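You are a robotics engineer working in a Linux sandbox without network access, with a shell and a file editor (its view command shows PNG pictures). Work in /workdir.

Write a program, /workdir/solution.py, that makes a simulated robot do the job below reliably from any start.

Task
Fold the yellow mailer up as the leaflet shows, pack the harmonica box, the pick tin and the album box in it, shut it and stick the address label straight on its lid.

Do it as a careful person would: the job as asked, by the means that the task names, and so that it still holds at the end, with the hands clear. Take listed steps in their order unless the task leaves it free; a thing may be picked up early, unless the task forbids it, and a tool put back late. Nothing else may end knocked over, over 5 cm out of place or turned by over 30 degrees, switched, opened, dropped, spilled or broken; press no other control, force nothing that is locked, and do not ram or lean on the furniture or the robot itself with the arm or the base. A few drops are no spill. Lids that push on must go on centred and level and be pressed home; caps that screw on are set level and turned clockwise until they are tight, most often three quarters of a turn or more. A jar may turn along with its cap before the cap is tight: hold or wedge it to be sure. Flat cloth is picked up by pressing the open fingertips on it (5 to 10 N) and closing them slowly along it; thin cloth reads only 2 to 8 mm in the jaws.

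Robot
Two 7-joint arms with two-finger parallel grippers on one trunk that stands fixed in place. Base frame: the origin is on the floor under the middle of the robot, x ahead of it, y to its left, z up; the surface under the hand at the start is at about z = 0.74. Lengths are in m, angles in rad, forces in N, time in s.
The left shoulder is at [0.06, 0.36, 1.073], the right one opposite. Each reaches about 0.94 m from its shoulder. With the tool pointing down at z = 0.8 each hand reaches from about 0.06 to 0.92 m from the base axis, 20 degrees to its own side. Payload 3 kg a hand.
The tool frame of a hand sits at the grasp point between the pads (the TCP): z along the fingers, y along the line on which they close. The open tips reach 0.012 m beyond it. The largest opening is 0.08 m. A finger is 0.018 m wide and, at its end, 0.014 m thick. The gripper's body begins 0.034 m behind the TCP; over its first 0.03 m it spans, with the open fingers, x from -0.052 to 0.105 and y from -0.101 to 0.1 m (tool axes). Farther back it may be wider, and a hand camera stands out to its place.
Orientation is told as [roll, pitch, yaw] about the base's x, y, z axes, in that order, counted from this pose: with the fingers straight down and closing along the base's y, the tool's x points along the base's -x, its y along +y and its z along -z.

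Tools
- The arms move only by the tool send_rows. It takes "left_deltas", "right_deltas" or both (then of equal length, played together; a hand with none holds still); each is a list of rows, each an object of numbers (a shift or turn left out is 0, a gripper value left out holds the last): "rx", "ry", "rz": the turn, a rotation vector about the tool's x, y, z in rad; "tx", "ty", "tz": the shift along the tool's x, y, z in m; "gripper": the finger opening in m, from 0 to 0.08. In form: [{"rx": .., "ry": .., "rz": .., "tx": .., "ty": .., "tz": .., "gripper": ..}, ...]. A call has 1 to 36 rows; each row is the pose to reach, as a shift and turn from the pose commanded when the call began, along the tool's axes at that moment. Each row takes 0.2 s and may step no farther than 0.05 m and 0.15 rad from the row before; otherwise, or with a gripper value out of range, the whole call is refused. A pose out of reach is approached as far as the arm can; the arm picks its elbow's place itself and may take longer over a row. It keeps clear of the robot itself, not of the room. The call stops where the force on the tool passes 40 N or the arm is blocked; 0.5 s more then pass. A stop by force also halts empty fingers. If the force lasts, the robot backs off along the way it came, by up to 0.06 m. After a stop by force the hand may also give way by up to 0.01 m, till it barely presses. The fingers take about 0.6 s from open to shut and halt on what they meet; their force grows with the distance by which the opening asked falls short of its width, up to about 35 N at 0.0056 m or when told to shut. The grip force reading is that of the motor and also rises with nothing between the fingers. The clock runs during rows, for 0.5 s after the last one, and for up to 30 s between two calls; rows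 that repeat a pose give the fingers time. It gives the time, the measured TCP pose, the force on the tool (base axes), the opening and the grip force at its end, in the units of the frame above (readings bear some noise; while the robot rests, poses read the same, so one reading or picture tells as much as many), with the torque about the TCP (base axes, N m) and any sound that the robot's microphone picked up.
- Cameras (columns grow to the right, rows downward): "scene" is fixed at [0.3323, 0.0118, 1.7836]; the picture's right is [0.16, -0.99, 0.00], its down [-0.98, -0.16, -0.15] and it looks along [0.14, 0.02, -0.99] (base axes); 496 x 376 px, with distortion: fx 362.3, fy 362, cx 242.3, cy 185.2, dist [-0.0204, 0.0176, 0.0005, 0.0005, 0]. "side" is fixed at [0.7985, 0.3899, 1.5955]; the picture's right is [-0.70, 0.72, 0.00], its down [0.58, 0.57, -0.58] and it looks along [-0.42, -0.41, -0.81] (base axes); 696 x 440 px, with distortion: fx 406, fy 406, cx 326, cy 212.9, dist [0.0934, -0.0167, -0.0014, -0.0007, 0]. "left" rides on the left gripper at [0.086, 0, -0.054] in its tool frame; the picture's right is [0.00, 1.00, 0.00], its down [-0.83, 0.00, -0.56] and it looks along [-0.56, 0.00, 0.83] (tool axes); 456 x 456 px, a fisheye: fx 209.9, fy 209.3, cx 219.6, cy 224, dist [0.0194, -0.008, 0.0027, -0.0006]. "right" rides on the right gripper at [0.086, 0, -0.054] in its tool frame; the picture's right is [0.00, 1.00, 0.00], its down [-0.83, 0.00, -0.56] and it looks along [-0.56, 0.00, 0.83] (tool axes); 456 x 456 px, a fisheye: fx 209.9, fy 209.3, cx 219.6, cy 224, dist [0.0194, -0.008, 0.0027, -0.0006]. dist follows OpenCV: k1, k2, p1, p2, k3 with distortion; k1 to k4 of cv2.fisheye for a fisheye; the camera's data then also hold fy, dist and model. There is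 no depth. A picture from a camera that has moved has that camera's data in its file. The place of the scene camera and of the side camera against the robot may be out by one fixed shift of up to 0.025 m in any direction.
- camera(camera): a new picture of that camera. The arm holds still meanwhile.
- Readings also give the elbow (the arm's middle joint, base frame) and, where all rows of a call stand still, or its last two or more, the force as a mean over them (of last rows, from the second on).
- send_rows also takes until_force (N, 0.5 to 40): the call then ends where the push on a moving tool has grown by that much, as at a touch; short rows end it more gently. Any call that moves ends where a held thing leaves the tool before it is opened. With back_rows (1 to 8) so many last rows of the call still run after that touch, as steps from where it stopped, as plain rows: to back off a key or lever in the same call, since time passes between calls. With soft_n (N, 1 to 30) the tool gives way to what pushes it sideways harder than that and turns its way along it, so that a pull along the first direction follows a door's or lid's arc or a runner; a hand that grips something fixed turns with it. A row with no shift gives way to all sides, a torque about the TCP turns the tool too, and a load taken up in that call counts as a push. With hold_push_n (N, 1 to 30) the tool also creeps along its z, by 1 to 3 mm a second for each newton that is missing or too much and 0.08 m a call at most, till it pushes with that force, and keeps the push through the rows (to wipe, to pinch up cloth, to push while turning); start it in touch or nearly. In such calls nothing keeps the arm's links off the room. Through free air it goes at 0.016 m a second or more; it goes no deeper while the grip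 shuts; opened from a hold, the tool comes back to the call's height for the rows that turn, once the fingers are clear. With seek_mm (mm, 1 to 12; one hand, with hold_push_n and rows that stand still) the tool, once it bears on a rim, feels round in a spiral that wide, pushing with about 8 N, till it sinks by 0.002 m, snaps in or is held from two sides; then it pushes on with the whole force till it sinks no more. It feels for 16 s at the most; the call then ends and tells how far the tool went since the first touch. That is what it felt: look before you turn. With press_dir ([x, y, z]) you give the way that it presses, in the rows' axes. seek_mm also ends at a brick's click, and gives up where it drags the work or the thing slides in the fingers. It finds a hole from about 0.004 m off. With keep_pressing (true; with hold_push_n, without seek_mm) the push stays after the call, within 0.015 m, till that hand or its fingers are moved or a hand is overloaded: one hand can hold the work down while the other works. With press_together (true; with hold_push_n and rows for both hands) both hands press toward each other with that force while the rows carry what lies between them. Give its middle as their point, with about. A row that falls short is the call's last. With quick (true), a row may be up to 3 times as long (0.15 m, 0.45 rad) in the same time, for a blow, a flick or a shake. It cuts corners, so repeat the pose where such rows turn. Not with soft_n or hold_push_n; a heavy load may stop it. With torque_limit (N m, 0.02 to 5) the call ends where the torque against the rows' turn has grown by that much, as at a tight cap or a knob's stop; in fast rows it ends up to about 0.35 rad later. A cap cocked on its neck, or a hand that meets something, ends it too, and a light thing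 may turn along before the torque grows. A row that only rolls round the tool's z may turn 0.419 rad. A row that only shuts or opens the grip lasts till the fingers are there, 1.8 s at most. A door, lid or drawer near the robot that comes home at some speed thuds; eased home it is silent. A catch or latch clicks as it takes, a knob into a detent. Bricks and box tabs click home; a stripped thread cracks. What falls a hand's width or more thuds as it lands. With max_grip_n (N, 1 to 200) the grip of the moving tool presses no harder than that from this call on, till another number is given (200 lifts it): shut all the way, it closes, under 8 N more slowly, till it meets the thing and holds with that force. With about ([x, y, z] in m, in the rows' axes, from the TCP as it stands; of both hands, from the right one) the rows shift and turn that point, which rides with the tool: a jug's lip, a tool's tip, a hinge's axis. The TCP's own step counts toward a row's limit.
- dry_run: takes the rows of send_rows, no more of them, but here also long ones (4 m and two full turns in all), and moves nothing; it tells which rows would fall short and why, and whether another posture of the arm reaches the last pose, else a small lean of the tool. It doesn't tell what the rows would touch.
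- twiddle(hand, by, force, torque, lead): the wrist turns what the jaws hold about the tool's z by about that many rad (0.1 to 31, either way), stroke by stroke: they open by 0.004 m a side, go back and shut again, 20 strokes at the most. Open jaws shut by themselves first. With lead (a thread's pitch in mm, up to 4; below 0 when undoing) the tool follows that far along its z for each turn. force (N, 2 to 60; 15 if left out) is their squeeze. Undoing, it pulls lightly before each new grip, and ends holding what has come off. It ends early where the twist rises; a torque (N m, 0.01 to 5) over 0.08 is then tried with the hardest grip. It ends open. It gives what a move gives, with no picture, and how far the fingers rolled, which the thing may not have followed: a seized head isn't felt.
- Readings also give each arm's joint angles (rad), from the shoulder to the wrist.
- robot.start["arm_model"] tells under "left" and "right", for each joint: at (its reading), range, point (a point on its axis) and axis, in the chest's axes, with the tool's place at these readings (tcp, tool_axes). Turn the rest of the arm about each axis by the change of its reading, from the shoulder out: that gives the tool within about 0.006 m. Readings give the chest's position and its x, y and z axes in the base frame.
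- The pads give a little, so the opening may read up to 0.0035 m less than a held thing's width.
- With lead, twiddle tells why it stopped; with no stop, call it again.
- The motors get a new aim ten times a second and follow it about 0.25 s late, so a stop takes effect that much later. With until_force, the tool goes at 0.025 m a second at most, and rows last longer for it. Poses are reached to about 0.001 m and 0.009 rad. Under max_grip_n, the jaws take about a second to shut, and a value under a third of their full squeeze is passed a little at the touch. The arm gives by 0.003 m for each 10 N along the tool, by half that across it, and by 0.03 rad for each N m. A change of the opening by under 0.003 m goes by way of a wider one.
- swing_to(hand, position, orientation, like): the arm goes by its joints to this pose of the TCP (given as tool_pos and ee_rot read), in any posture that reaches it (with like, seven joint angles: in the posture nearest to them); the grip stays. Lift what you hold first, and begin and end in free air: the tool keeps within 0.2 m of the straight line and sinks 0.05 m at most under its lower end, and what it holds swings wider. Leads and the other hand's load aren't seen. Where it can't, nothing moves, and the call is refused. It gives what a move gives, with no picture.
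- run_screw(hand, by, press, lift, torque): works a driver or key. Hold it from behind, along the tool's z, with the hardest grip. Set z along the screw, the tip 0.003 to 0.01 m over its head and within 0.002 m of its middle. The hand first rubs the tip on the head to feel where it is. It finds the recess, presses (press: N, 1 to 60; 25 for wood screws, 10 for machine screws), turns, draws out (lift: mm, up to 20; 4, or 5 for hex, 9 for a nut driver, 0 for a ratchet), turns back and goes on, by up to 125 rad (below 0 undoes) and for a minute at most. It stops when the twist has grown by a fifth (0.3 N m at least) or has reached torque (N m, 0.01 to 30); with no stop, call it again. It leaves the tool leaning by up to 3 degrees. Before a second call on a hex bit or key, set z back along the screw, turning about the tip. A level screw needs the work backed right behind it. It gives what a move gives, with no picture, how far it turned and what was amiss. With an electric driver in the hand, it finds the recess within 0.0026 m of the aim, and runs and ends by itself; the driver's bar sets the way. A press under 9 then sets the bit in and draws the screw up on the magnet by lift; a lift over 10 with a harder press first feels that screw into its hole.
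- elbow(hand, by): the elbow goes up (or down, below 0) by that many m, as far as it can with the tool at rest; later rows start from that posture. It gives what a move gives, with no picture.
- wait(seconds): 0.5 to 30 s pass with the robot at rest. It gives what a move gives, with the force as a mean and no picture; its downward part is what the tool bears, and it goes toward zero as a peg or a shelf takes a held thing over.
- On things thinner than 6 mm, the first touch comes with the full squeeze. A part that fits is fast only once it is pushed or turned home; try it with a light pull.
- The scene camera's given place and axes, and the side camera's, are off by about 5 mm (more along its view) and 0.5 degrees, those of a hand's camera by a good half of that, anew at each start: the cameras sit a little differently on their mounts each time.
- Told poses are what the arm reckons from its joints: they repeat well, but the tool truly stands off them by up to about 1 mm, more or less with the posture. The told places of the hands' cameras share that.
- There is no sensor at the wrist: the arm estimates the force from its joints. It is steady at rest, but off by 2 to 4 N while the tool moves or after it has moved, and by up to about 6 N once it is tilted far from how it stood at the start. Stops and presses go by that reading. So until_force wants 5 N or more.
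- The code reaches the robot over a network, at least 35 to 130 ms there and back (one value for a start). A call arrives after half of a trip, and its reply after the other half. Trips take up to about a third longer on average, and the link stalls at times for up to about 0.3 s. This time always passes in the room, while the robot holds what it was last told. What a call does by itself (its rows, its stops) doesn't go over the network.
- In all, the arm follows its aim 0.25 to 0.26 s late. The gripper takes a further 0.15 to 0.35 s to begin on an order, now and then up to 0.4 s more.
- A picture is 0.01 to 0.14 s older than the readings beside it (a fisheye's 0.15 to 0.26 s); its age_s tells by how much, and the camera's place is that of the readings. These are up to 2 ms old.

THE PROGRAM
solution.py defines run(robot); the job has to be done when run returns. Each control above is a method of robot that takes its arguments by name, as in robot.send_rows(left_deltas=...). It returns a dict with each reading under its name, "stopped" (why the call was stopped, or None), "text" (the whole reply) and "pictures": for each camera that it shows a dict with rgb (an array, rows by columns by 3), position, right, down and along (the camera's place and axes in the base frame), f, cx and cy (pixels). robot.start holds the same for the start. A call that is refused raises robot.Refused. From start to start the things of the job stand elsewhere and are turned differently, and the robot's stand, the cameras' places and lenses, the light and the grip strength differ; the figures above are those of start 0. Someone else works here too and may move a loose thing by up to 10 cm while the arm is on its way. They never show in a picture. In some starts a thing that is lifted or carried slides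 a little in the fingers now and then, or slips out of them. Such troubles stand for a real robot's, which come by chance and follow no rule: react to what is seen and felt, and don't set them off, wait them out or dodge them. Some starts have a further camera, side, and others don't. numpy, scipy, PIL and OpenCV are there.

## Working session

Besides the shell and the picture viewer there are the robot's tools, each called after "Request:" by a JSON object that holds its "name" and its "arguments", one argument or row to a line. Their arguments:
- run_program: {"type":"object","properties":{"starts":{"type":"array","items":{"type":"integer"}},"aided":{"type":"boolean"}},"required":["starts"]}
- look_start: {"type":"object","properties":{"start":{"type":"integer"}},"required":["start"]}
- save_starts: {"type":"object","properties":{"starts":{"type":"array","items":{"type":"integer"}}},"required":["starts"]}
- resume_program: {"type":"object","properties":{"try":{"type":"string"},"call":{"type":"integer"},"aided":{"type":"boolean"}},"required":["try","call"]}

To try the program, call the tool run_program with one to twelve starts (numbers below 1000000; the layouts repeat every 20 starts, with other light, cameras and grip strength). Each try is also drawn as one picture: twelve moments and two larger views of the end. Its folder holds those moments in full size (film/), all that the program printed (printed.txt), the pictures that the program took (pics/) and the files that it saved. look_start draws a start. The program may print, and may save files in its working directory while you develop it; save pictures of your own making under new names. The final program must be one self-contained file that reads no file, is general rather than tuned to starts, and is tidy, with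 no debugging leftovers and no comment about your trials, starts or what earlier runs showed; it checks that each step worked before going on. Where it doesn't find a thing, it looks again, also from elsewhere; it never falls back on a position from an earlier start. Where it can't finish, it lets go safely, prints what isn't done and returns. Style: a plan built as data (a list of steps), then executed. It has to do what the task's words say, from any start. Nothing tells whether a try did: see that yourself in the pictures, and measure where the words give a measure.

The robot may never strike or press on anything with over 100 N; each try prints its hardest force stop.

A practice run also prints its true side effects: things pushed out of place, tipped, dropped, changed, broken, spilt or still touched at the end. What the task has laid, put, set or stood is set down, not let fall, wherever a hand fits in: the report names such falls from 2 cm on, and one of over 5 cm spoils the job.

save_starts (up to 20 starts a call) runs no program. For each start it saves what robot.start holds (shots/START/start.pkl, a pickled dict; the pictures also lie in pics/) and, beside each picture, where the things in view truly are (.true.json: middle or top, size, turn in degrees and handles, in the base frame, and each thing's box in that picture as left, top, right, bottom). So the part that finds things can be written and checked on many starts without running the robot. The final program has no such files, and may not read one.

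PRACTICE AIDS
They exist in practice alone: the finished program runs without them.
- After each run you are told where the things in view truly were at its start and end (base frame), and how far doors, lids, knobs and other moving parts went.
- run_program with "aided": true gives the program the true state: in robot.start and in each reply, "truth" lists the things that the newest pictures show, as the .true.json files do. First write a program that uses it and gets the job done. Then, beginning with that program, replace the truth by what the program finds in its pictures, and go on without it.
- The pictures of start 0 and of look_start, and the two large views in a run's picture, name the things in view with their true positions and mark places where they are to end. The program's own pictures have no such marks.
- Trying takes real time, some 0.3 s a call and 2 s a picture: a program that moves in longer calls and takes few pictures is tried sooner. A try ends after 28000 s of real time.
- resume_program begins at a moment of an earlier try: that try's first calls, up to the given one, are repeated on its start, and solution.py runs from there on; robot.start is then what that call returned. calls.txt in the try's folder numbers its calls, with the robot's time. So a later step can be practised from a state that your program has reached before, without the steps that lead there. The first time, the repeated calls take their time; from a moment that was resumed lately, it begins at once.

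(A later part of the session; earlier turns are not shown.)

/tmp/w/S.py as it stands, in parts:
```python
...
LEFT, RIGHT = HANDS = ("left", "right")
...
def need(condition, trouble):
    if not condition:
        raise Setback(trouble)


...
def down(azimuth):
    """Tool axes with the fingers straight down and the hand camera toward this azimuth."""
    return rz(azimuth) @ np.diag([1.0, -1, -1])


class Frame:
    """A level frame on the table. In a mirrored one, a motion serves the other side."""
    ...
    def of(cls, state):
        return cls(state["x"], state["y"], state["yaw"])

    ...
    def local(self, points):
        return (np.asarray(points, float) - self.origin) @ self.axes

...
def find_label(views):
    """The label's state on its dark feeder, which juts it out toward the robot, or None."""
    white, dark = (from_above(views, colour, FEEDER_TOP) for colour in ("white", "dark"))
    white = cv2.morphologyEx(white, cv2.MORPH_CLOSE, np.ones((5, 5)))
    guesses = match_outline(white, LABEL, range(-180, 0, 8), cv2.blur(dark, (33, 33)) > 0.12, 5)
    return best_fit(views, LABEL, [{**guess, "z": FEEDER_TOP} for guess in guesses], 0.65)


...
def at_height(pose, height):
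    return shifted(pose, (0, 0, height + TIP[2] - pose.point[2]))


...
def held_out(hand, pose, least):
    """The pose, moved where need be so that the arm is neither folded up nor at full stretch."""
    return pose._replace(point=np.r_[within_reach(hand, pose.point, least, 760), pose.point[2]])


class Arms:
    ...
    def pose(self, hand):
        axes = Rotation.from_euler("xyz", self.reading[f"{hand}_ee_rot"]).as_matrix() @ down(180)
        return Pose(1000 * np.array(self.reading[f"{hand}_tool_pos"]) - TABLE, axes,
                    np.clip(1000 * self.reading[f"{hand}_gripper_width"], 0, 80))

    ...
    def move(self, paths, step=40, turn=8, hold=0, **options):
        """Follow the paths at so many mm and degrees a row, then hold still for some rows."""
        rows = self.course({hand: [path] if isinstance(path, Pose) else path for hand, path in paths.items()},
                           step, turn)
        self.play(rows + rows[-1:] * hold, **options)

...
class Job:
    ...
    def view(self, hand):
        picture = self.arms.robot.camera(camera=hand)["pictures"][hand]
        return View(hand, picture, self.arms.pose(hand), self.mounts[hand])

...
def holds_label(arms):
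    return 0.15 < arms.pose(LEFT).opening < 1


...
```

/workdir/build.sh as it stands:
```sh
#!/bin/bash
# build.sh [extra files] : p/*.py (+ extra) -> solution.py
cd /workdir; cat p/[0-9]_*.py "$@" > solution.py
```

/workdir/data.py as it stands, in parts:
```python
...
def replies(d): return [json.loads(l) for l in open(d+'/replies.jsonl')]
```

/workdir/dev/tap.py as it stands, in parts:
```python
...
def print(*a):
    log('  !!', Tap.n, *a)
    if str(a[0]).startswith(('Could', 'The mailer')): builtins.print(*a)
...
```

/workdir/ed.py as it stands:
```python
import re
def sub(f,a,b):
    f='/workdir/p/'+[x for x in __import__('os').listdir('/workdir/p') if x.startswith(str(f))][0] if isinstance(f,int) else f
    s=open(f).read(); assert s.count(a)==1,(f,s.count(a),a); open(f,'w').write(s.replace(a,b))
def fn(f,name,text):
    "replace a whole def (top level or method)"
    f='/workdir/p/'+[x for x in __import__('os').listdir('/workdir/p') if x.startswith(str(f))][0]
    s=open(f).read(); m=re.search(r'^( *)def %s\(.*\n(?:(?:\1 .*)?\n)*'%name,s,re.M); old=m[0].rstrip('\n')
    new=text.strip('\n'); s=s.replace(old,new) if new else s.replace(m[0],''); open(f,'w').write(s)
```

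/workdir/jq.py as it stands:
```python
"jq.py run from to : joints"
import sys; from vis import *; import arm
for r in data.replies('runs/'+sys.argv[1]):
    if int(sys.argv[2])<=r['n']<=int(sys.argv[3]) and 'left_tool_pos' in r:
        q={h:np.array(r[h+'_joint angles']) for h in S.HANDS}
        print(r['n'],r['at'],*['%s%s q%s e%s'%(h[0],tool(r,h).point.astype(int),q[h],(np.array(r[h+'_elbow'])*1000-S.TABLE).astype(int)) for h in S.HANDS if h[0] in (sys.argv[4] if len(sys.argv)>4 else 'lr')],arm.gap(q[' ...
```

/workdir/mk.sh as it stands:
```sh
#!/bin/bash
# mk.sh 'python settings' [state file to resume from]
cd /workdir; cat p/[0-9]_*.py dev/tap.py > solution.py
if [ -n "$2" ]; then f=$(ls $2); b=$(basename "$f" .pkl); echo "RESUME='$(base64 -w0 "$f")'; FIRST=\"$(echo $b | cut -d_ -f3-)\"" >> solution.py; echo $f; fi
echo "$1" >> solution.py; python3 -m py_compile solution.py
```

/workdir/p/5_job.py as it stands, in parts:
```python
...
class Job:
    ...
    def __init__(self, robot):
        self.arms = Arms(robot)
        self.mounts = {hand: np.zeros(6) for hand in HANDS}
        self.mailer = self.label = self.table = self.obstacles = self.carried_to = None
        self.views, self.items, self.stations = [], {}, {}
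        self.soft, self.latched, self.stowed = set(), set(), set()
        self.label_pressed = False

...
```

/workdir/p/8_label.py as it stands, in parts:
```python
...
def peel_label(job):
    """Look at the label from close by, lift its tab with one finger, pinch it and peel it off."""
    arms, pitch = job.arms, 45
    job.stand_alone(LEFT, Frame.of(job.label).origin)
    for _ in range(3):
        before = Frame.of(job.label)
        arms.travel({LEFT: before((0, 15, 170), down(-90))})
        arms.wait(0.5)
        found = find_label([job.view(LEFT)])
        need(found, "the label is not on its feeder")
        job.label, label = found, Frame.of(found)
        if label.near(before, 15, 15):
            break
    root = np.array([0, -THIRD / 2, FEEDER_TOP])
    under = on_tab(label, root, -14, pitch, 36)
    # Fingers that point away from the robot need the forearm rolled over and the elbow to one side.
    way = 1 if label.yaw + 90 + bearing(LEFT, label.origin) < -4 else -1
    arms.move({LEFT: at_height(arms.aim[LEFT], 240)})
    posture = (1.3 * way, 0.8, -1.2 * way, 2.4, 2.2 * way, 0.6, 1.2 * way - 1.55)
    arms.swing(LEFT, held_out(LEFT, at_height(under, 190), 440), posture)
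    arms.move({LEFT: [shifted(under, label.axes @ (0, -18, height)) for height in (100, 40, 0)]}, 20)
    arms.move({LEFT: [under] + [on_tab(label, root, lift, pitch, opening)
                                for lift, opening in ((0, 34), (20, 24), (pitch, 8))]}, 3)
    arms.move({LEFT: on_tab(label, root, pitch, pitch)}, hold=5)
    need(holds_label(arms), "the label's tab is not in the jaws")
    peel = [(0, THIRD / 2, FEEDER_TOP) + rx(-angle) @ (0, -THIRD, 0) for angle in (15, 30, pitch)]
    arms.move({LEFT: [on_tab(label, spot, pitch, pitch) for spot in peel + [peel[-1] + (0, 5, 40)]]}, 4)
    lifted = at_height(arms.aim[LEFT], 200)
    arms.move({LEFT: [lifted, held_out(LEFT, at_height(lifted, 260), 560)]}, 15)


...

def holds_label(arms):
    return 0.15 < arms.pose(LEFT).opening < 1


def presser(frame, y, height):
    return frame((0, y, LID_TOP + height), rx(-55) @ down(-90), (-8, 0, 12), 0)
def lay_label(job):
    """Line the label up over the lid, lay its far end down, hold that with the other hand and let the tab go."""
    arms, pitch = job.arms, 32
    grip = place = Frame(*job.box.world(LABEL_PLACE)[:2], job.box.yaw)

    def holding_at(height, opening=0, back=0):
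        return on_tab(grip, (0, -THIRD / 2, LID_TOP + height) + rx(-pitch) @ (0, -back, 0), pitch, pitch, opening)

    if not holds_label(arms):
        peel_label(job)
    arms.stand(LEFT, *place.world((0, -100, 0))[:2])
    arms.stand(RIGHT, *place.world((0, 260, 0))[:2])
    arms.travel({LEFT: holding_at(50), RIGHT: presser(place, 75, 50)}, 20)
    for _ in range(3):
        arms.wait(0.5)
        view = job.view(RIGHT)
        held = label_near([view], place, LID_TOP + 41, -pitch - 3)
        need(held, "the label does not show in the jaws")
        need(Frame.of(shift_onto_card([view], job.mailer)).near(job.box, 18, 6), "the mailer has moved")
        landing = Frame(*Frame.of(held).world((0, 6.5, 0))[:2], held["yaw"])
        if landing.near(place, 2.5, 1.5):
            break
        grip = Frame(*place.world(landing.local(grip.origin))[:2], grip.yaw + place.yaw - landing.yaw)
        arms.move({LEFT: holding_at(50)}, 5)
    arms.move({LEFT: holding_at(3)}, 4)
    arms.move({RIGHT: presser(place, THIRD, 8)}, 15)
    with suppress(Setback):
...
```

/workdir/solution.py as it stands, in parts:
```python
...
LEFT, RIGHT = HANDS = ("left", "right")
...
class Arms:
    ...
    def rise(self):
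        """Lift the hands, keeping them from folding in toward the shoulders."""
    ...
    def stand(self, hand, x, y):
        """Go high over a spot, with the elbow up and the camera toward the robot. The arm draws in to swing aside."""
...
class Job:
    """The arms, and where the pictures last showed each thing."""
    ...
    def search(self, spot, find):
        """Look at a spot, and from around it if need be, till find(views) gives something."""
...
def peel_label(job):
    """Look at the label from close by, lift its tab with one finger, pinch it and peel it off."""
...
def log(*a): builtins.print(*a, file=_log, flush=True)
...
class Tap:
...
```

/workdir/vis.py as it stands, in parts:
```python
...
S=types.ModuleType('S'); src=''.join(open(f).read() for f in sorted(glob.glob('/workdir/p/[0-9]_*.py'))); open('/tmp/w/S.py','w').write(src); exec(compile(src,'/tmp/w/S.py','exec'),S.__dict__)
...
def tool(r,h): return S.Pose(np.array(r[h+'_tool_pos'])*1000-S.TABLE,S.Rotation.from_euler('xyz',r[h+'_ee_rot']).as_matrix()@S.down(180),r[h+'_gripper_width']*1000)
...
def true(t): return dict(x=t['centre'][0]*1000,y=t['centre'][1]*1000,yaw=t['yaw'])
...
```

View /workdir/runs/037_start402/film.png

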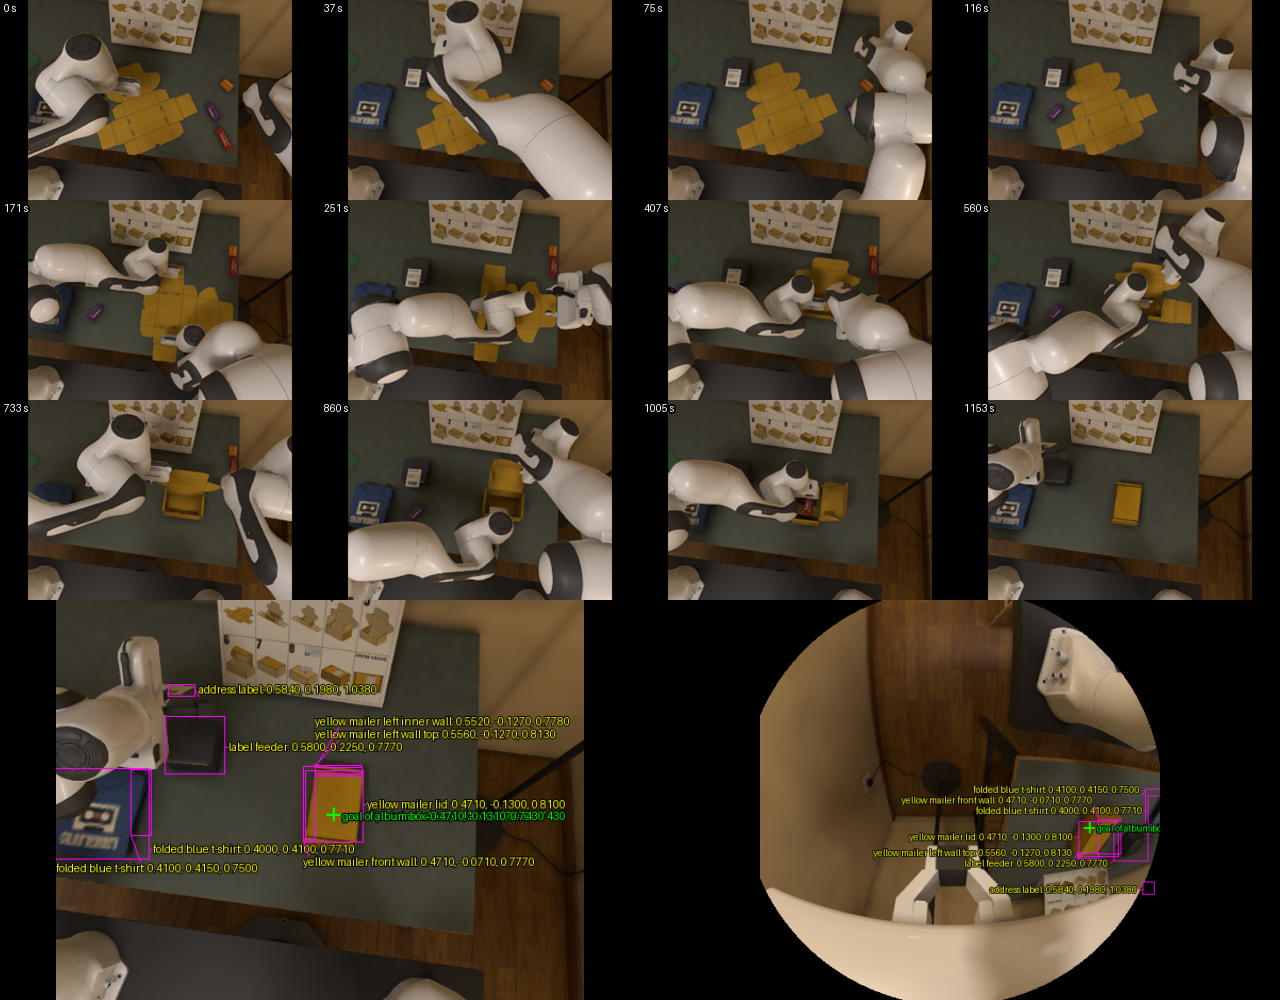

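```bash
cd /workdir && python3 - <<'E'
from ed import *
sub(8,'''        found = find_label([job.view(LEFT)])
        need(found, "the label is not on its feeder")
''','''        found = find_label([job.view(LEFT)])
        job.label_taken = not found
        need(found, "the label is not on its feeder")
''')
sub(8,'''    need(holds_label(arms), "the label's tab is not in the jaws")
''','''    job.label_taken = True
''')
sub(8,'''    arms.move({LEFT: [lifted, held_out(LEFT, at_height(lifted, 260), 560)]}, 15)
''','''    clear = held_out(LEFT, at_height(lifted, 240), 560)
    arms.move({LEFT: [lifted, clear, clear._replace(axes=down(label.yaw - 90 * way))]}, 15)
''')
sub(8,'''def holds_label(arms):
    return 0.15 < arms.pose(LEFT).opening < 1


''','')
sub(8,'''    if not holds_label(arms):
''','''    if not job.label_taken:
''')
sub(8,'''        need(held, "the label does not show in the jaws")
''','''        job.label_taken = bool(held)
        need(held, "the label does not show in the jaws")
''')
sub(5,'''        self.label_pressed = False''','''        self.label_taken = self.label_pressed = False''')
E
cat dev/tap.py | head -90
```

```text
# ================================================================ development hooks
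import json, pickle, builtins, time, traceback, base64, zlib
USE_TRUTH, RESUME, STOP_AFTER, FIRST = False, None, None, None
_log = open('log.txt', 'w')
np.set_printoptions(precision=1, suppress=True, linewidth=200)
def log(*a): builtins.print(*a, file=_log, flush=True)
def print(*a):
    log('  !!', Tap.n, *a)
    if str(a[0]).startswith(('Could', 'The mailer')): builtins.print(*a)
def short(n): return ''.join(w[0] for w in n.split()) if ' ' in n else n
NAMES = {'front wall': 'front', 'back wall': 'back', 'lid': 'lid', 'tuck flap': 'flap'}
for _s in HANDS:
    NAMES.update({f'{_s} outer wall': f'{_s} outer', f'{_s} wall top': f'{_s} top', f'{_s} inner wall': f'{_s} inner',
                  f'{_s} front ear': f'{_s} front ear', f'{_s} back ear': f'{_s} back ear', f'{_s} lid wing': f'{_s} wing'})
class Tap:
    n, T, pics = 0, {}, 0
    def __init__(s, robot): s.r, s.start, s.Refused = robot, robot.start, robot.Refused; Tap.T.update({t['name']: t for t in robot.start.get('truth', [])})
    def __getattr__(s, name):
        def call(**k):
            fr = [f for f in traceback.extract_stack()[:-1] if f.name not in ('play', 'move', 'travel', 'grip', 'pinch_card', 'wait', 'swing', 'stand', '<listcomp>')][-1]
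            Tap.n += 1
            r = getattr(s.r, name)(**k)
            Tap.T.update({t['name']: t for t in r.get('truth', [])})
            d = {a: v for a, v in r.items() if a not in ('pictures', 'text', 'arm_model')}
            heard = re.search(r'heard: (.*)', r['text'])
            d.update(n=Tap.n, call=name, at=f'{fr.name}:{fr.lineno}', heard=heard and heard[1], text=r['text'][:600] if 'out of reach' in r['text'] else '', shown=list(r.get('pictures') or ()))
            open('replies.jsonl', 'a').write(json.dumps(d, default=str) + '\n')
            F = [np.linalg.norm(r.get(h + '_ft_force', 0)) for h in HANDS]
            far = [l[:150] for l in r['text'].split('\n') if 'out of reach' in l]
            if r['stopped'] or heard or max(F) > 30 or far:
                log('   ', Tap.n, d['at'], 'F %d %d' % tuple(F), (r['stopped'] or '')[:110], heard[1] if heard else '', far[:1] or '')
            return r
        return call
def true_mailer():
    m = Tap.T.get('yellow mailer')
    if m:
        return dict(x=m['centre'][0] * 1000, y=m['centre'][1] * 1000, yaw=m['yaw'],
                    **{v: Tap.T['yellow mailer ' + k]['now'] for k, v in NAMES.items() if 'yellow mailer ' + k in Tap.T})
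_look, _shown = Job.look, {}
def look(job, hoped):
    before, place, t0, n0 = job.mailer, job.carried_to, time.process_time(), Tap.n
    rec = dict(before=before, hoped=hoped, soft=sorted(job.soft), mounts={h: list(m) for h, m in job.mounts.items()}, n0=n0, place=place and (place.x, place.y, place.yaw))
    if USE_TRUTH:
        search = job.search
        job.search = lambda spot, find: find(job.watch(*spot[:2]))
    try:
        _look(job, hoped); found = job.mailer
    except Setback:
        found = None
        if not USE_TRUTH: raise 
    finally:
        job.__dict__.pop('search', None)
        t = true_mailer(); rec.update(true=t, n=Tap.n, found=job.mailer)
        open('looks.jsonl', 'a').write(json.dumps(rec, default=float) + '\n')
    s = t or found
    text = ' '.join('%s=%d' % (short(k), round(v)) for k, v in s.items() if abs(v - _shown.get(k, 0)) > 2.5); _shown.update({k: v for k, v in s.items() if abs(v - _shown.get(k, 0)) > 2.5})
    err = 'LOST' if not found else 'sup %.2f ' % support(job.views, MAILER, found) + (' '.join('%s%+.0f' % (short(k), wrap(found.get(k, 0) - v)) for k, v in t.items() if abs(wrap(found.get(k, 0) - v)) > (1.5 if k in ('x', 'y', 'yaw') else 4)) if t else '')
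    log('  look', Tap.n, text, '|', err)
    if USE_TRUTH:
        job.mailer, job.carried_to = t, None; job.soft.update(hoped)
Job.look = look
_carry_out, _init, _run = carry_out, Job.__init__, run
def pack_state(job):
    d = {k: v for k, v in job.__dict__.items() if k not in ('arms', 'views')}
    d['stations'] = {k: (f.x, f.y, f.yaw) for k, f in job.stations.items()}
    return zlib.compress(pickle.dumps(d))
def carry_out(job, step):
    act = step.act
    def logged(job):
        log('==', Tap.n, step.name[:40], 't=%d' % job.arms.reading['time_s']); act(job)
    if step.needs and not job.carried_to: open('state_%d_%s.pkl' % (Tap.n, step.name.replace(' ', '_')), 'wb').write(pack_state(job))
    _carry_out(job, step._replace(act=logged))
    if step.act is survey:
        log('  stations', {k: (int(f.x), int(f.y), f.yaw) for k, f in job.stations.items()}, 'label', [round(job.label[k]) for k in ('x', 'y', 'yaw')])
    if STOP_AFTER and step.name.startswith(STOP_AFTER): raise SystemError
def init(job, robot):
    _init(job, robot)
    if RESUME:
        job.__dict__.update(pickle.loads(zlib.decompress(base64.b64decode(RESUME))))
        job.stations = {k: Frame(*v) for k, v in job.stations.items()}
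        job.arms.table_corner = MAP[job.table > 0].min(0)
        job.look({})
Job.__init__ = init
def run(robot):
    if FIRST: del PLAN[:[s.name.replace(' ', '_') for s in PLAN].index(FIRST)]
    try: _run(Tap(robot))
    except SystemError: pass
    except Exception: log(traceback.format_exc()); builtins.print('CRASH')
```

```bash
cd /workdir && ./mk.sh 'USE_TRUTH=False' && cat >> solution.py <<'E'
def run(robot):
    try:
        job = Job(Tap(robot)); arms = job.arms
        arms.rise()
        job.label = job.search(np.array([550, 150]), find_label)
        peel_label(job)
        log('peeled', np.array(arms.reading['left_joint angles']), arms.pose(LEFT).opening)
        for spot in ((470, -27), (450, 62)):
            try: arms.stand(LEFT, *spot); log('stand ok', np.array(arms.reading['left_joint angles']))
            except robot.Refused as e: log('refused', e)
        job.view(RIGHT)
        log(Tap.T['address label'], arms.pose(LEFT).point)
    except Exception: log(traceback.format_exc())
E
```

```text
(no output)
```

Request:
{"name": "run_program", "arguments": {
  "starts": [402,300,318],
  "aided": true
}}

```text
start 402: the program ran to its end; ended at 55 s after 23 calls; force stops 0; side effects: order label is still touched; picture: runs/038_start402/film.png
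truly, at the start (base frame, m): yellow mailer middle [0.391, -0.049, 0.742], turned -60.0 degrees; harmonica box middle [0.349, -0.404, 0.75], turned 33.0 degrees; yellow mailer inside top [0.394, -0.047, 0.743], turned -60.0 degrees; pick tin middle [0.615, -0.41, 0.748], turned -127.0 degrees; album box middle [0.47, -0.347, 0.748], turned 33.0 degrees; address label middle [0.541, 0.223, 0.815], turned -87.0 degrees; yellow mailer left back ear middle [0.415, 0.092, 0.742], turned to -0.0 degrees (shut 90.0, open 0.0); yellow mailer left outer wall middle [0.329, 0.059, 0.742], turned to 0.0 degrees (shut 90.0, open 0.0); yellow mailer back wall middle [0.471, -0.003, 0.742], turned to -0.0 degrees (shut 90.0, open 0.0); yellow mailer left wall top middle [0.31, 0.093, 0.742], turned to -0.0 degrees (shut 90.0, open 0.0); yellow mailer left lid wing middle [0.498, 0.131, 0.742], turned to -0.0 degrees (shut 90.0, open 0.0); yellow mailer right inner wall middle [0.49, -0.223, 0.742], turned to -0.0 degrees (shut 90.0, open 0.0); yellow mailer left inner wall middle [0.291, 0.126, 0.742], turned to -0.0 degrees (shut 90.0, open 0.0); yellow mailer lid middle [0.549, 0.042, 0.742], turned to -0.0 degrees (shut 90.0, open 0.0); yellow mailer left front ear middle [0.257, 0.002, 0.742], turned to -0.0 degrees (shut 90.0, open 0.0); yellow mailer front wall middle [0.311, -0.094, 0.742], turned to -0.0 degrees (shut 90.0, open 0.0)
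truly, at the end (base frame, m): yellow mailer middle [0.391, -0.049, 0.742], turned -60.0 degrees; harmonica box middle [0.349, -0.404, 0.75], turned 33.0 degrees; yellow mailer inside top [0.394, -0.047, 0.743], turned -60.0 degrees; pick tin middle [0.615, -0.41, 0.748], turned -127.0 degrees; album box middle [0.47, -0.347, 0.748], turned 33.0 degrees; address label middle [0.451, 0.062, 1.025], turned 180.0 degrees; yellow mailer left back ear middle [0.415, 0.092, 0.742], turned to -0.0 degrees (shut 90.0, open 0.0); yellow mailer back wall middle [0.471, -0.003, 0.742], turned to -0.0 degrees (shut 90.0, open 0.0); yellow mailer left lid wing middle [0.498, 0.131, 0.742], turned to -0.0 degrees (shut 90.0, open 0.0); yellow mailer lid middle [0.549, 0.042, 0.742], turned to -0.0 degrees (shut 90.0, open 0.0); yellow mailer left outer wall middle [0.329, 0.059, 0.742], turned to 0.0 degrees (shut 90.0, open 0.0); yellow mailer left wall top middle [0.31, 0.093, 0.742], turned to -0.0 degrees (shut 90.0, open 0.0); label feeder middle [0.58, 0.225, 0.777], turned -87.0 degrees; yellow mailer left inner wall middle [0.291, 0.126, 0.742], turned to -0.0 degrees (shut 90.0, open 0.0); yellow mailer tuck flap middle [0.624, 0.085, 0.741], turned to 0.0 degrees (shut 90.0, open 0.0); yellow mailer right back ear middle [0.524, -0.099, 0.742], turned to -0.0 degrees (shut 90.0, open 0.0)
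truly, parts that move: yellow mailer left back ear turns from 90 (shut) to 0 (open) degrees: -0 at the start, -0 to -0 on the way, -0 at the end; yellow mailer left outer wall turns from 90 (shut) to 0 (open) degrees: 0 at the start, 0 to 0 on the way, 0 at the end; yellow mailer back wall turns from 90 (shut) to 0 (open) degrees: -0 at the start, -0 to -0 on the way, -0 at the end; yellow mailer left wall top turns from 90 (shut) to 0 (open) degrees: -0 at the start, -0 to -0 on the way, -0 at the end; yellow mailer left lid wing turns from 90 (shut) to 0 (open) degrees: -0 at the start, -0 to -0 on the way, -0 at the end; yellow mailer right inner wall turns from 90 (shut) to 0 (open) degrees: -0 at the start, -0 to -0 on the way, -0 at the end; yellow mailer left inner wall turns from 90 (shut) to 0 (open) degrees: -0 at the start, -0 to -0 on the way, -0 at the end; yellow mailer lid turns from 90 (shut) to 0 (open) degrees: -0 at the start, -0 to -0 on the way, -0 at the end

start 300: the program ran to its end; ended at 48 s after 23 calls; force stops 0; side effects: order label is still touched; picture: runs/038_start300/film.png
truly, at the start (base frame, m): yellow mailer middle [0.486, 0.079, 0.742], turned 138.0 degrees; harmonica box middle [0.305, -0.247, 0.75], turned 3.0 degrees; yellow mailer inside top [0.483, 0.076, 0.743], turned 138.0 degrees; pick tin middle [0.629, -0.18, 0.748], turned 91.0 degrees; album box middle [0.439, -0.325, 0.748], turned 93.0 degrees; address label middle [0.527, 0.345, 0.815], turned -90.0 degrees; yellow mailer right front ear middle [0.465, 0.22, 0.742], turned to -0.0 degrees (shut 90.0, open 0.0); label feeder middle [0.566, 0.345, 0.777], turned -90.0 degrees; yellow mailer right outer wall middle [0.394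, 0.162, 0.742], turned to 0.0 degrees (shut 90.0, open 0.0); yellow mailer front wall middle [0.548, 0.147, 0.742], turned to -0.0 degrees (shut 90.0, open 0.0); yellow mailer right wall top middle [0.365, 0.188, 0.742], turned to -0.0 degrees (shut 90.0, open 0.0); yellow mailer right inner wall middle [0.337, 0.214, 0.742], turned to -0.0 degrees (shut 90.0, open 0.0); yellow mailer left inner wall middle [0.635, -0.056, 0.742], turned to -0.0 degrees (shut 90.0, open 0.0); yellow mailer left lid wing middle [0.44, -0.125, 0.742], turned to -0.0 degrees (shut 90.0, open 0.0); yellow mailer left back ear middle [0.507, -0.062, 0.742], turned to -0.0 degrees (shut 90.0, open 0.0); yellow mailer right back ear middle [0.344, 0.086, 0.742], turned to -0.0 degrees (shut 90.0, open 0.0)
truly, at the end (base frame, m): yellow mailer middle [0.486, 0.079, 0.742], turned 138.0 degrees; harmonica box middle [0.305, -0.247, 0.75], turned 3.0 degrees; yellow mailer inside top [0.483, 0.076, 0.743], turned 138.0 degrees; pick tin middle [0.629, -0.18, 0.748], turned 91.0 degrees; album box middle [0.439, -0.325, 0.748], turned 93.0 degrees; address label middle [0.451, 0.062, 1.029], turned 180.0 degrees; yellow mailer back wall middle [0.424, 0.011, 0.742], turned to -0.0 degrees (shut 90.0, open 0.0); yellow mailer right back ear middle [0.344, 0.086, 0.742], turned to -0.0 degrees (shut 90.0, open 0.0); yellow mailer right outer wall middle [0.394, 0.162, 0.742], turned to 0.0 degrees (shut 90.0, open 0.0); yellow mailer front wall middle [0.548, 0.147, 0.742], turned to -0.0 degrees (shut 90.0, open 0.0); yellow mailer left back ear middle [0.507, -0.062, 0.742], turned to -0.0 degrees (shut 90.0, open 0.0); yellow mailer left outer wall middle [0.578, -0.004, 0.742], turned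 to 0.0 degrees (shut 90.0, open 0.0); yellow mailer lid middle [0.363, -0.056, 0.742], turned to -0.0 degrees (shut 90.0, open 0.0); yellow mailer right wall top middle [0.365, 0.188, 0.742], turned to -0.0 degrees (shut 90.0, open 0.0); yellow mailer right front ear middle [0.465, 0.22, 0.742], turned to -0.0 degrees (shut 90.0, open 0.0); yellow mailer right lid wing middle [0.287, 0.014, 0.742], turned to -0.0 degrees (shut 90.0, open 0.0)
truly, parts that move: yellow mailer right front ear turns from 90 (shut) to 0 (open) degrees: -0 at the start, -0 to -0 on the way, -0 at the end; yellow mailer right outer wall turns from 90 (shut) to 0 (open) degrees: 0 at the start, 0 to 0 on the way, 0 at the end; yellow mailer front wall turns from 90 (shut) to 0 (open) degrees: -0 at the start, -0 to -0 on the way, -0 at the end; yellow mailer right wall top turns from 90 (shut) to 0 (open) degrees: -0 at the start, -0 to -0 on the way, -0 at the end; yellow mailer right inner wall turns from 90 (shut) to 0 (open) degrees: -0 at the start, -0 to -0 on the way, -0 at the end; yellow mailer left inner wall turns from 90 (shut) to 0 (open) degrees: -0 at the start, -0 to -0 on the way, -0 at the end; yellow mailer left lid wing turns from 90 (shut) to 0 (open) degrees: -0 at the start, -0 to -0 on the way, -0 at the end; yellow mailer left back ear turns from 90 (shut) to 0 (open) degrees: -0 at the start, -0 to -0 on the way, -0 at the end

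start 318: the program ran to its end; ended at 48 s after 23 calls; force stops 0; side effects: order label is still touched; picture: runs/038_start318/film.png
truly, at the start (base frame, m): yellow mailer middle [0.526, 0.064, 0.742], turned 17.0 degrees; harmonica box middle [0.321, -0.216, 0.75], turned 88.0 degrees; yellow mailer inside top [0.525, 0.068, 0.743], turned 17.0 degrees; pick tin middle [0.579, -0.152, 0.748], turned -101.0 degrees; album box middle [0.706, -0.223, 0.748], turned 113.0 degrees; address label middle [0.577, 0.395, 0.815], turned -90.0 degrees; yellow mailer lid middle [0.474, 0.239, 0.742], turned to -0.0 degrees (shut 90.0, open 0.0); yellow mailer back wall middle [0.5, 0.153, 0.742], turned to -0.0 degrees (shut 90.0, open 0.0); yellow mailer tuck flap middle [0.449, 0.322, 0.741], turned to 0.0 degrees (shut 90.0, open 0.0); yellow mailer left lid wing middle [0.375, 0.209, 0.742], turned to -0.0 degrees (shut 90.0, open 0.0); yellow mailer right lid wing middle [0.573, 0.268, 0.742], turned to -0.0 degrees (shut 90.0, open 0.0); yellow mailer left back ear middle [0.395, 0.12, 0.742], turned to -0.0 degrees (shut 90.0, open 0.0); yellow mailer right back ear middle [0.606, 0.183, 0.742], turned to -0.0 degrees (shut 90.0, open 0.0); yellow mailer front wall middle [0.552, -0.024, 0.742], turned to -0.0 degrees (shut 90.0, open 0.0); yellow mailer left front ear middle [0.446, -0.054, 0.742], turned to -0.0 degrees (shut 90.0, open 0.0); label feeder middle [0.616, 0.395, 0.777], turned -90.0 degrees
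truly, at the end (base frame, m): yellow mailer middle [0.526, 0.064, 0.742], turned 17.0 degrees; harmonica box middle [0.321, -0.216, 0.75], turned 88.0 degrees; yellow mailer inside top [0.525, 0.068, 0.743], turned 17.0 degrees; pick tin middle [0.579, -0.152, 0.748], turned -101.0 degrees; album box middle [0.706, -0.223, 0.748], turned 113.0 degrees; address label middle [0.448, 0.06, 1.021], turned 180.0 degrees; yellow mailer left outer wall middle [0.407, 0.029, 0.742], turned to 0.0 degrees (shut 90.0, open 0.0); yellow mailer left back ear middle [0.395, 0.12, 0.742], turned to -0.0 degrees (shut 90.0, open 0.0); yellow mailer left wall top middle [0.37, 0.018, 0.742], turned to -0.0 degrees (shut 90.0, open 0.0); yellow mailer back wall middle [0.5, 0.153, 0.742], turned to -0.0 degrees (shut 90.0, open 0.0); yellow mailer left front ear middle [0.446, -0.054, 0.742], turned to -0.0 degrees (shut 90.0, open 0.0); yellow mailer left inner wall middle [0.333, 0.007, 0.742], turned to -0.0 degrees (shut 90.0, open 0.0); yellow mailer front wall middle [0.552, -0.024, 0.742], turned to -0.0 degrees (shut 90.0, open 0.0); yellow mailer left lid wing middle [0.375, 0.209, 0.742], turned to -0.0 degrees (shut 90.0, open 0.0); yellow mailer lid middle [0.474, 0.239, 0.742], turned to -0.0 degrees (shut 90.0, open 0.0); yellow mailer right back ear middle [0.606, 0.183, 0.742], turned to -0.0 degrees (shut 90.0, open 0.0)
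truly, parts that move: yellow mailer lid turns from 90 (shut) to 0 (open) degrees: -0 at the start, -0 to -0 on the way, -0 at the end; yellow mailer back wall turns from 90 (shut) to 0 (open) degrees: -0 at the start, -0 to -0 on the way, -0 at the end; yellow mailer tuck flap turns from 90 (shut) to 0 (open) degrees: 0 at the start, 0 to 0 on the way, 0 at the end; yellow mailer left lid wing turns from 90 (shut) to 0 (open) degrees: -0 at the start, -0 to -0 on the way, -0 at the end; yellow mailer right lid wing turns from 90 (shut) to 0 (open) degrees: -0 at the start, -0 to -0 on the way, -0 at the end; yellow mailer left back ear turns from 90 (shut) to 0 (open) degrees: -0 at the start, -0 to -0 on the way, -0 at the end; yellow mailer right back ear turns from 90 (shut) to 0 (open) degrees: -0 at the start, -0 to -0 on the way, -0 at the end; yellow mailer front wall turns from 90 (shut) to 0 (open) degrees: -0 at the start, -0 to -0 on the way, -0 at the end
```

```bash
cd /workdir && ./build.sh; for s in 402 300 318; do cut -c1-220 runs/038_start$s/log.txt; python3 jq.py 038_start$s 17 22 l | cut -c1-120; done; echo; sed -n 1,200p runs/037_start404/log.txt | awk 'NR>12' | head -24 | cut -c1-170
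```

```text
peeled [-0.9  0.5  1.3  2.1 -0.5  1.  -2.4] 0.3
stand ok [ 1.3  0.1 -0.5  2.   0.   1.1  0.7]
stand ok [ 0.2 -0.2  0.4  2.3  0.1  1.1  0.6]
{'name': 'address label', 'centre': [0.451, 0.062, 1.025], 'size': [0.062, 0.088, 0.0], 'yaw': 180.0, 'tilt': 90, 'foot_top_z': [0.981, 1.069]} [449.9  61.8 332.4]
17 peel_label:1477 l[505 219 101] q[-0.97  0.54  1.19  2.61 -2.38  0.74 -2.42] e[230 471 588] (458, 6, 2) 
18 peel_label:1479 l[503 219  98] q[-0.96  0.55  1.18  2.62 -2.39  0.75 -2.41] e[232 473 586] (457, 6, 2) 
19 peel_label:1482 l[516 221 159] q[-1.19  0.33  1.42  2.6  -2.22  0.54 -2.47] e[178 436 627] (461, 6, 2) 
20 peel_label:1485 l[595 196 252] q[-0.95  0.45  1.33  2.1  -0.53  1.   -2.43] e[215 440 608] (499, 2, 2) 
21 run:1759 l[469 -26 332] q[ 1.28  0.06 -0.53  2.    0.03  1.09  0.73] e[124 286 645] (312, 8, 2) 
22 run:1759 l[449  61 332] q[ 0.19 -0.18  0.44  2.26  0.09  1.06  0.58] e[ 68 321 657] (363, 5, 2) 
peeled [-1.1  0.4  1.2  2.1 -0.4  1.  -2.8] 0.3
stand ok [ 1.3  0.1 -0.5  2.   0.   1.1  0.7]
stand ok [ 0.2 -0.2  0.5  2.3  0.1  1.1  0.6]
{'name': 'address label', 'centre': [0.451, 0.062, 1.029], 'size': [0.062, 0.088, 0.0], 'yaw': 180.0, 'tilt': 90, 'foot_top_z': [0.985, 1.073]} [450.1  62.3 331.8]
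17 peel_label:1477 l[492 342 100] q[-1.45  0.6   1.25  2.67 -2.71  0.56 -2.53] e[161 549 578] (532, 2, 2) 
18 peel_label:1479 l[489 343  98] q[-1.45  0.6   1.24  2.68 -2.71  0.56 -2.52] e[160 550 578] (532, 2, 2) 
19 peel_label:1482 l[503 342 159] q[-1.67  0.45  1.52  2.65 -2.55  0.39 -2.56] e[127 510 614] (521, 2, 3) 
20 peel_label:1485 l[619 337 252] q[-1.13  0.36  1.24  2.11 -0.42  0.96 -2.81] e[188 450 618] (511, 2, 2) 
21 run:1759 l[469 -27 332] q[ 1.25  0.06 -0.51  2.    0.03  1.09  0.73] e[125 287 645] (312, 8, 2) 
22 run:1759 l[450  62 331] q[ 0.18 -0.19  0.45  2.26  0.1   1.06  0.57] e[ 68 322 657] (363, 5, 2) 
peeled [ 1.2  0.5 -1.4  2.1  0.6  1.  -0.5] 0.3
stand ok [ 1.4  0.1 -0.7  2.   0.   1.1  0.7]
stand ok [ 0.1 -0.2  0.5  2.3  0.1  1.1  0.6]
{'name': 'address label', 'centre': [0.448, 0.06, 1.022], 'size': [0.062, 0.088, 0.0], 'yaw': 180.0, 'tilt': 90, 'foot_top_z': [0.977, 1.066]} [450.3  61.7 332.4]
17 peel_label:1477 l[538 397 101] q[ 1.34  0.75 -1.2   2.56  2.58  0.63 -0.43] e[189 146 544] (337, 3, 2) 
18 peel_label:1479 l[536 396  99] q[ 1.35  0.76 -1.2   2.57  2.6   0.64 -0.44] e[188 144 542] (335, 3, 2) 
19 peel_label:1482 l[549 397 159] q[ 1.46  0.6  -1.38  2.55  2.4   0.49 -0.37] e[160 178 584] (372, 3, 3) 
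20 peel_label:1485 l[619 403 251] q[ 1.19  0.5  -1.36  2.09  0.59  1.02 -0.48] e[198 235 600] (443, 3, 2) 
21 run:1759 l[469 -27 332] q[ 1.42  0.06 -0.68  2.01  0.04  1.09  0.73] e[122 285 645] (311, 8, 2) 
22 run:1759 l[450  61 332] q[ 0.14 -0.19  0.49  2.26  0.11  1.06  0.57] e[ 66 320 657] (362, 5, 2) 

== 96 make room t=179
  look 133  | sup 0.97 
== 133 bring the mailer to where its walls can  t=249
  look 145 x=431 y=-84 yaw=-180 | sup 0.97 
== 145 raise the front wall t=283
    153 raise_front_wall:983 F 2 3 stopped in row 18 (right hand): the force on the tool passed its limit at 40 N (the readings are from after th  
  !! 153 raise the front wall: stopped in row 18 (right hand): the force on the tool passed its limit at 40 N (the readings are from after the stop); the commanded pose i
  look 161 x=434 y=-108 front=51 | sup 0.97 
== 161 crease the back wall t=320
  !! 164 crease the back wall: the front wall is not in the jaws
  look 172 x=442 y=-155 yaw=-175 front=38 | sup 0.97 
== 172 bring the mailer to where its walls can  t=342
  look 184 x=433 y=-84 yaw=180 | sup 0.97 
== 184 crease the back wall t=373
  !! 187 crease the back wall: the front wall is not in the jaws
  look 195 y=-126 yaw=-179 | sup 0.97 
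== 195 bring the mailer to where its walls can  t=394
  look 206 y=-84 yaw=180 | sup 0.97 
== 206 crease the back wall t=423
  !! 209 crease the back wall: the front wall is not in the jaws
  look 217 y=-127 yaw=-179 | sup 0.97 
== 217 bring the mailer to where its walls can  t=444
  look 228 y=-85 | sup 0.97 
== 228 crease the back wall t=473
```

```bash
cd /workdir && grep -h "passed its limit" runs/03[57]_*/log.txt | grep -v '!!' | cut -c1-85; sed -n 974,987p runs/037_start404/solution.py | cut -c1-150; for s in 400 402 407 406 416 419; do grep -A5 "== .* raise the front" runs/037_start$s/log.txt | grep look | cut -c1-90| head -3; echo; done; cat fw.py
```

```text
    99 raise_front_wall:980 F 1 2 stopped in row 8 (right hand): the force on the too
    344 press:1181 F 1 5 stopped in row 4 (right hand): the force on the tool passed 
    78 slide_blank:941 F 1 1 stopped in row 18 (left hand): the force on the tool pas
    100 raise_front_wall:977 F 1 2 stopped in row 3 (right hand): the force on the to
    94 slide_blank:947 F 1 1 stopped in row 18 (left hand): the force on the tool pas
    125 raise_front_wall:986 F 1 1 stopped in row 6 (right hand): the force on the to
    97 raise_front_wall:983 F 2 2 stopped in row 21 (right hand): the force on the to
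    153 raise_front_wall:983 F 2 3 stopped in row 18 (right hand): the force on the t
    98 slide_blank:947 F 1 0 stopped in row 19 (right hand): the force on the tool pa
    125 raise_front_wall:982 F 0 3 stopped in row 5 (right hand): the force on the to
    97 raise_front_wall:983 F 1 1 stopped in row 4 (right hand): the force on the too
    79 slide_blank:947 F 0 2 stopped in row 18 (right hand): the force on the tool pa
    99 raise_front_wall:986 F 1 2 stopped in row 5 (right hand): the force on the too
    144 break_back_crease:1015 F 2 3 stopped in row 1 (left hand): the force on the t
    arms.move({RIGHT: holder(8), LEFT: picker(-134, 5)}, 8)
    arms.move({RIGHT: holder(-1.8), LEFT: picker(-134, -1.5)}, 1)
    level = arms.lag(LEFT)[2] - 1.2
    arms.move({LEFT: [picker(-134, level), picker(-128, level), picker(-124, level)],
               RIGHT: [holder(-2), holder(-3), holder(-3, 46)]}, 1.2)
    edge = -124 + (arms.lag(LEFT) @ box.axes)[1]
    arms.move({LEFT: [picker(edge + 3, level), picker(edge + 4, level + 9.5, 9)]}, 2)
    arms.move({LEFT: lifter(edge + 4, level + 1.6)}, 2, 2.9)
    arms.move({LEFT: [under(10, 9, 8, 9, 3), under(16, 11, 18, 9, 2), under(25, 14, 25, 9, 0)]}, 3)
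    arms.move({LEFT: [under(40, 18, 25, 5, -1), under(60, 20, 25, 0, -1)]
               + [on_front(box, angle) for angle in (80, 100, 115, 131)]}, 6)
    arms.wait(SET_TIME)
    arms.move({LEFT: [on_front(box, angle) for angle in (110, 85, 60)] + [box((0, -150, 150), down(-90))]}, 15)

  look 133 y=-34 front=74 | sup 0.98 
  look 151 front=67 back=30 | sup 0.97 

  look 105 y=-151 front=65 | sup 0.97 
  look 123 back=30 | sup 0.97 

  look 105 y=-87 front=4 | sup 0.97 
  look 121 x=479 front=74 | sup 0.97 
  look 139 front=66 back=30 | sup 0.97 

  look 133 y=-45 | sup 0.97 
  look 149 x=435 front=74 | sup 0.98 
  look 167 yaw=180 front=67 back=30 | sup 0.97 

  look 107 y=-15 front=75 | sup 0.95 
  look 125 front=65 back=31 | sup 0.96 

  look 132 front=74 | sup 0.98 

"fw.py glob : front wall pick statistics"
import sys; from vis import *
for d in sorted(glob.glob('runs/'+sys.argv[1])):
    R=[r for r in data.replies(d) if 'left_tool_pos' in r]
    for i,r in enumerate(R):
        if r['at'].startswith('raise_front') and not R[i-1]['at'].startswith('raise_front'):
            T=lambda r:{t['name']:t for t in r['truth']}
            m=true(T(r)['yellow mailer']); F=S.Frame.of(m); o=''
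            for q in R[i+2:i+8]:
                if not q['at'].startswith('raise_front'): break
                t=tool(q,'left'); p=F.local(t.point+12*t.axes[:,2]); tq=T(q); g=true(tq['yellow mailer'])
                o+='| %.1f %.1f F%d,%d m%.0f,%.0f fw%.1f%s '%(p[1],p[2],(np.array(q['left_ft_force'])@F.axes)[1],q['right_ft_force'][2],F.local((g['x'],g['y'],0))[1],S.wrap(g['yaw']-m['yaw']),tq.get('yellow mailer front wall',{}).get('now',-1),'STOP' if q['stopped'] else '')
            o=o.split('|'); print(d[-3:],'|'.join(o[1:5]),o[-1].split()[-1])
```

```bash
cd /workdir && python3 - <<'E'
from vis import *
for d in sorted(glob.glob('runs/037*')):
    R=[r for r in data.replies(d) if 'left_tool_pos' in r and r['at'].startswith('raise_front')]
    if not R: continue
    T=lambda r:{t['name']:t for t in r['truth']}
    F=S.Frame.of(true(T(R[0])['yellow mailer'])); o=''
    for r in R[2:10]:
        t=tool(r,'right'); p=F.local(t.point+t.axes@(8,0,12)); f=np.array(r['right_ft_force'])@F.axes
        o+='|%.1f %.1f F%d,%d%s'%(p[1],p[2],f[1],f[2],' STOP' if r['stopped'] else '')
        if r['stopped']: break
    print(d[-3:],o)
E
```

```text
400 |47.9 3.4 F0,14|48.1 3.3 F3,18|48.2 3.4 F4,18|48.3 3.4 F5,18|49.8 3.8 F8,19|49.5 3.4 F4,16|49.5 3.4 F4,15|48.5 3.6 F0,0 STOP
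402 |47.6 3.3 F0,15|47.8 3.3 F3,18|48.0 3.4 F3,18|48.0 3.4 F4,18|49.5 3.6 F6,18|50.3 3.8 F0,0 STOP
404 |48.6 3.1 F1,16|48.8 3.0 F7,19|48.9 3.1 F6,19|48.9 3.1 F7,19|50.1 3.4 F9,20|50.7 3.8 F2,2 STOP
406 |47.8 2.8 F1,11|47.9 2.6 F5,17|48.0 2.7 F6,18|48.0 2.6 F6,18|47.6 3.0 F-1,2 STOP
407 |47.7 3.0 F1,13|47.7 3.0 F5,17|47.9 3.1 F6,17|47.8 3.0 F6,17|49.6 3.0 F10,16|49.7 3.2 F0,0 STOP
411 |48.8 3.1 F-2,10|48.9 3.0 F3,14|48.9 3.2 F3,14|49.0 3.2 F4,14|50.2 3.4 F6,13|50.0 3.0 F4,13|49.8 3.0 F4,13|49.2 3.0 F3,13
412 |47.8 3.4 F0,15|47.8 3.3 F5,18|47.9 3.4 F5,17|47.9 3.4 F5,18|49.5 3.5 F8,18|49.3 3.2 F7,17|49.1 3.2 F7,16|48.1 3.4 F6,15
413 |48.5 3.5 F-1,13|48.7 3.4 F4,17|48.8 3.6 F5,17|48.9 3.6 F4,17|50.8 3.7 F7,17|50.5 3.3 F5,18|50.4 3.3 F5,18|49.3 3.3 F4,16
414 |48.1 3.3 F1,14|48.4 3.2 F6,17|48.5 3.4 F6,18|48.6 3.4 F6,17|50.5 3.5 F10,14|50.2 3.2 F7,14|50.0 3.2 F6,13|49.0 3.4 F5,13
416 |48.6 3.2 F0,14|48.8 3.1 F4,17|48.9 3.2 F3,18|49.2 3.2 F4,17|50.9 3.4 F7,17|50.3 3.3 F4,15|50.1 3.3 F4,16|49.2 3.6 F-2,1 STOP
419 |48.3 3.7 F0,12|48.6 3.6 F4,15|48.7 3.7 F6,16|49.1 3.5 F6,16|51.0 3.7 F9,16|51.0 3.3 F7,15|50.8 3.3 F7,15|49.3 3.3 F5,12
```

```bash
cd /workdir && for n in $(ls runs | cut -c1-3 | uniq); do t=$(grep -l "== .* raise the front" runs/${n}_*/log.txt 2>/dev/null | wc -l); [ $t -gt 0 ] && echo $n tries $t : $(grep -h "passed its limit" runs/${n}_*/log.txt | grep -v '!!' | awk '{print $2}' | cut -d: -f1 | sort | uniq -c | tr -s ' \n' ' '); done; sed -n '/^def raise_front_wall/,/^def on_front/p' runs/033_start211/solution.py | grep -n "holder"
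```

```text
031 tries 2 : 3 raise_front_wall 2 slide_blank
032 tries 9 : 4 raise_front_wall 18 roll_side 5 slide_blank 1 stand_aside
033 tries 10 : 1 clear_the_way 6 raise_front_wall 11 slide_blank
035 tries 12 : 1 press 2 raise_front_wall 1 slide_blank
037 tries 11 : 1 break_back_crease 6 raise_front_wall 3 slide_blank
5:    def holder(height):
18:    arms.travel({RIGHT: holder(30), LEFT: picker(-134, 27)})
19:    arms.move({RIGHT: holder(8), LEFT: picker(-134, 5)}, 8)
20:    arms.move({RIGHT: holder(-1.8), LEFT: picker(-134, -1.5)}, 1)
```

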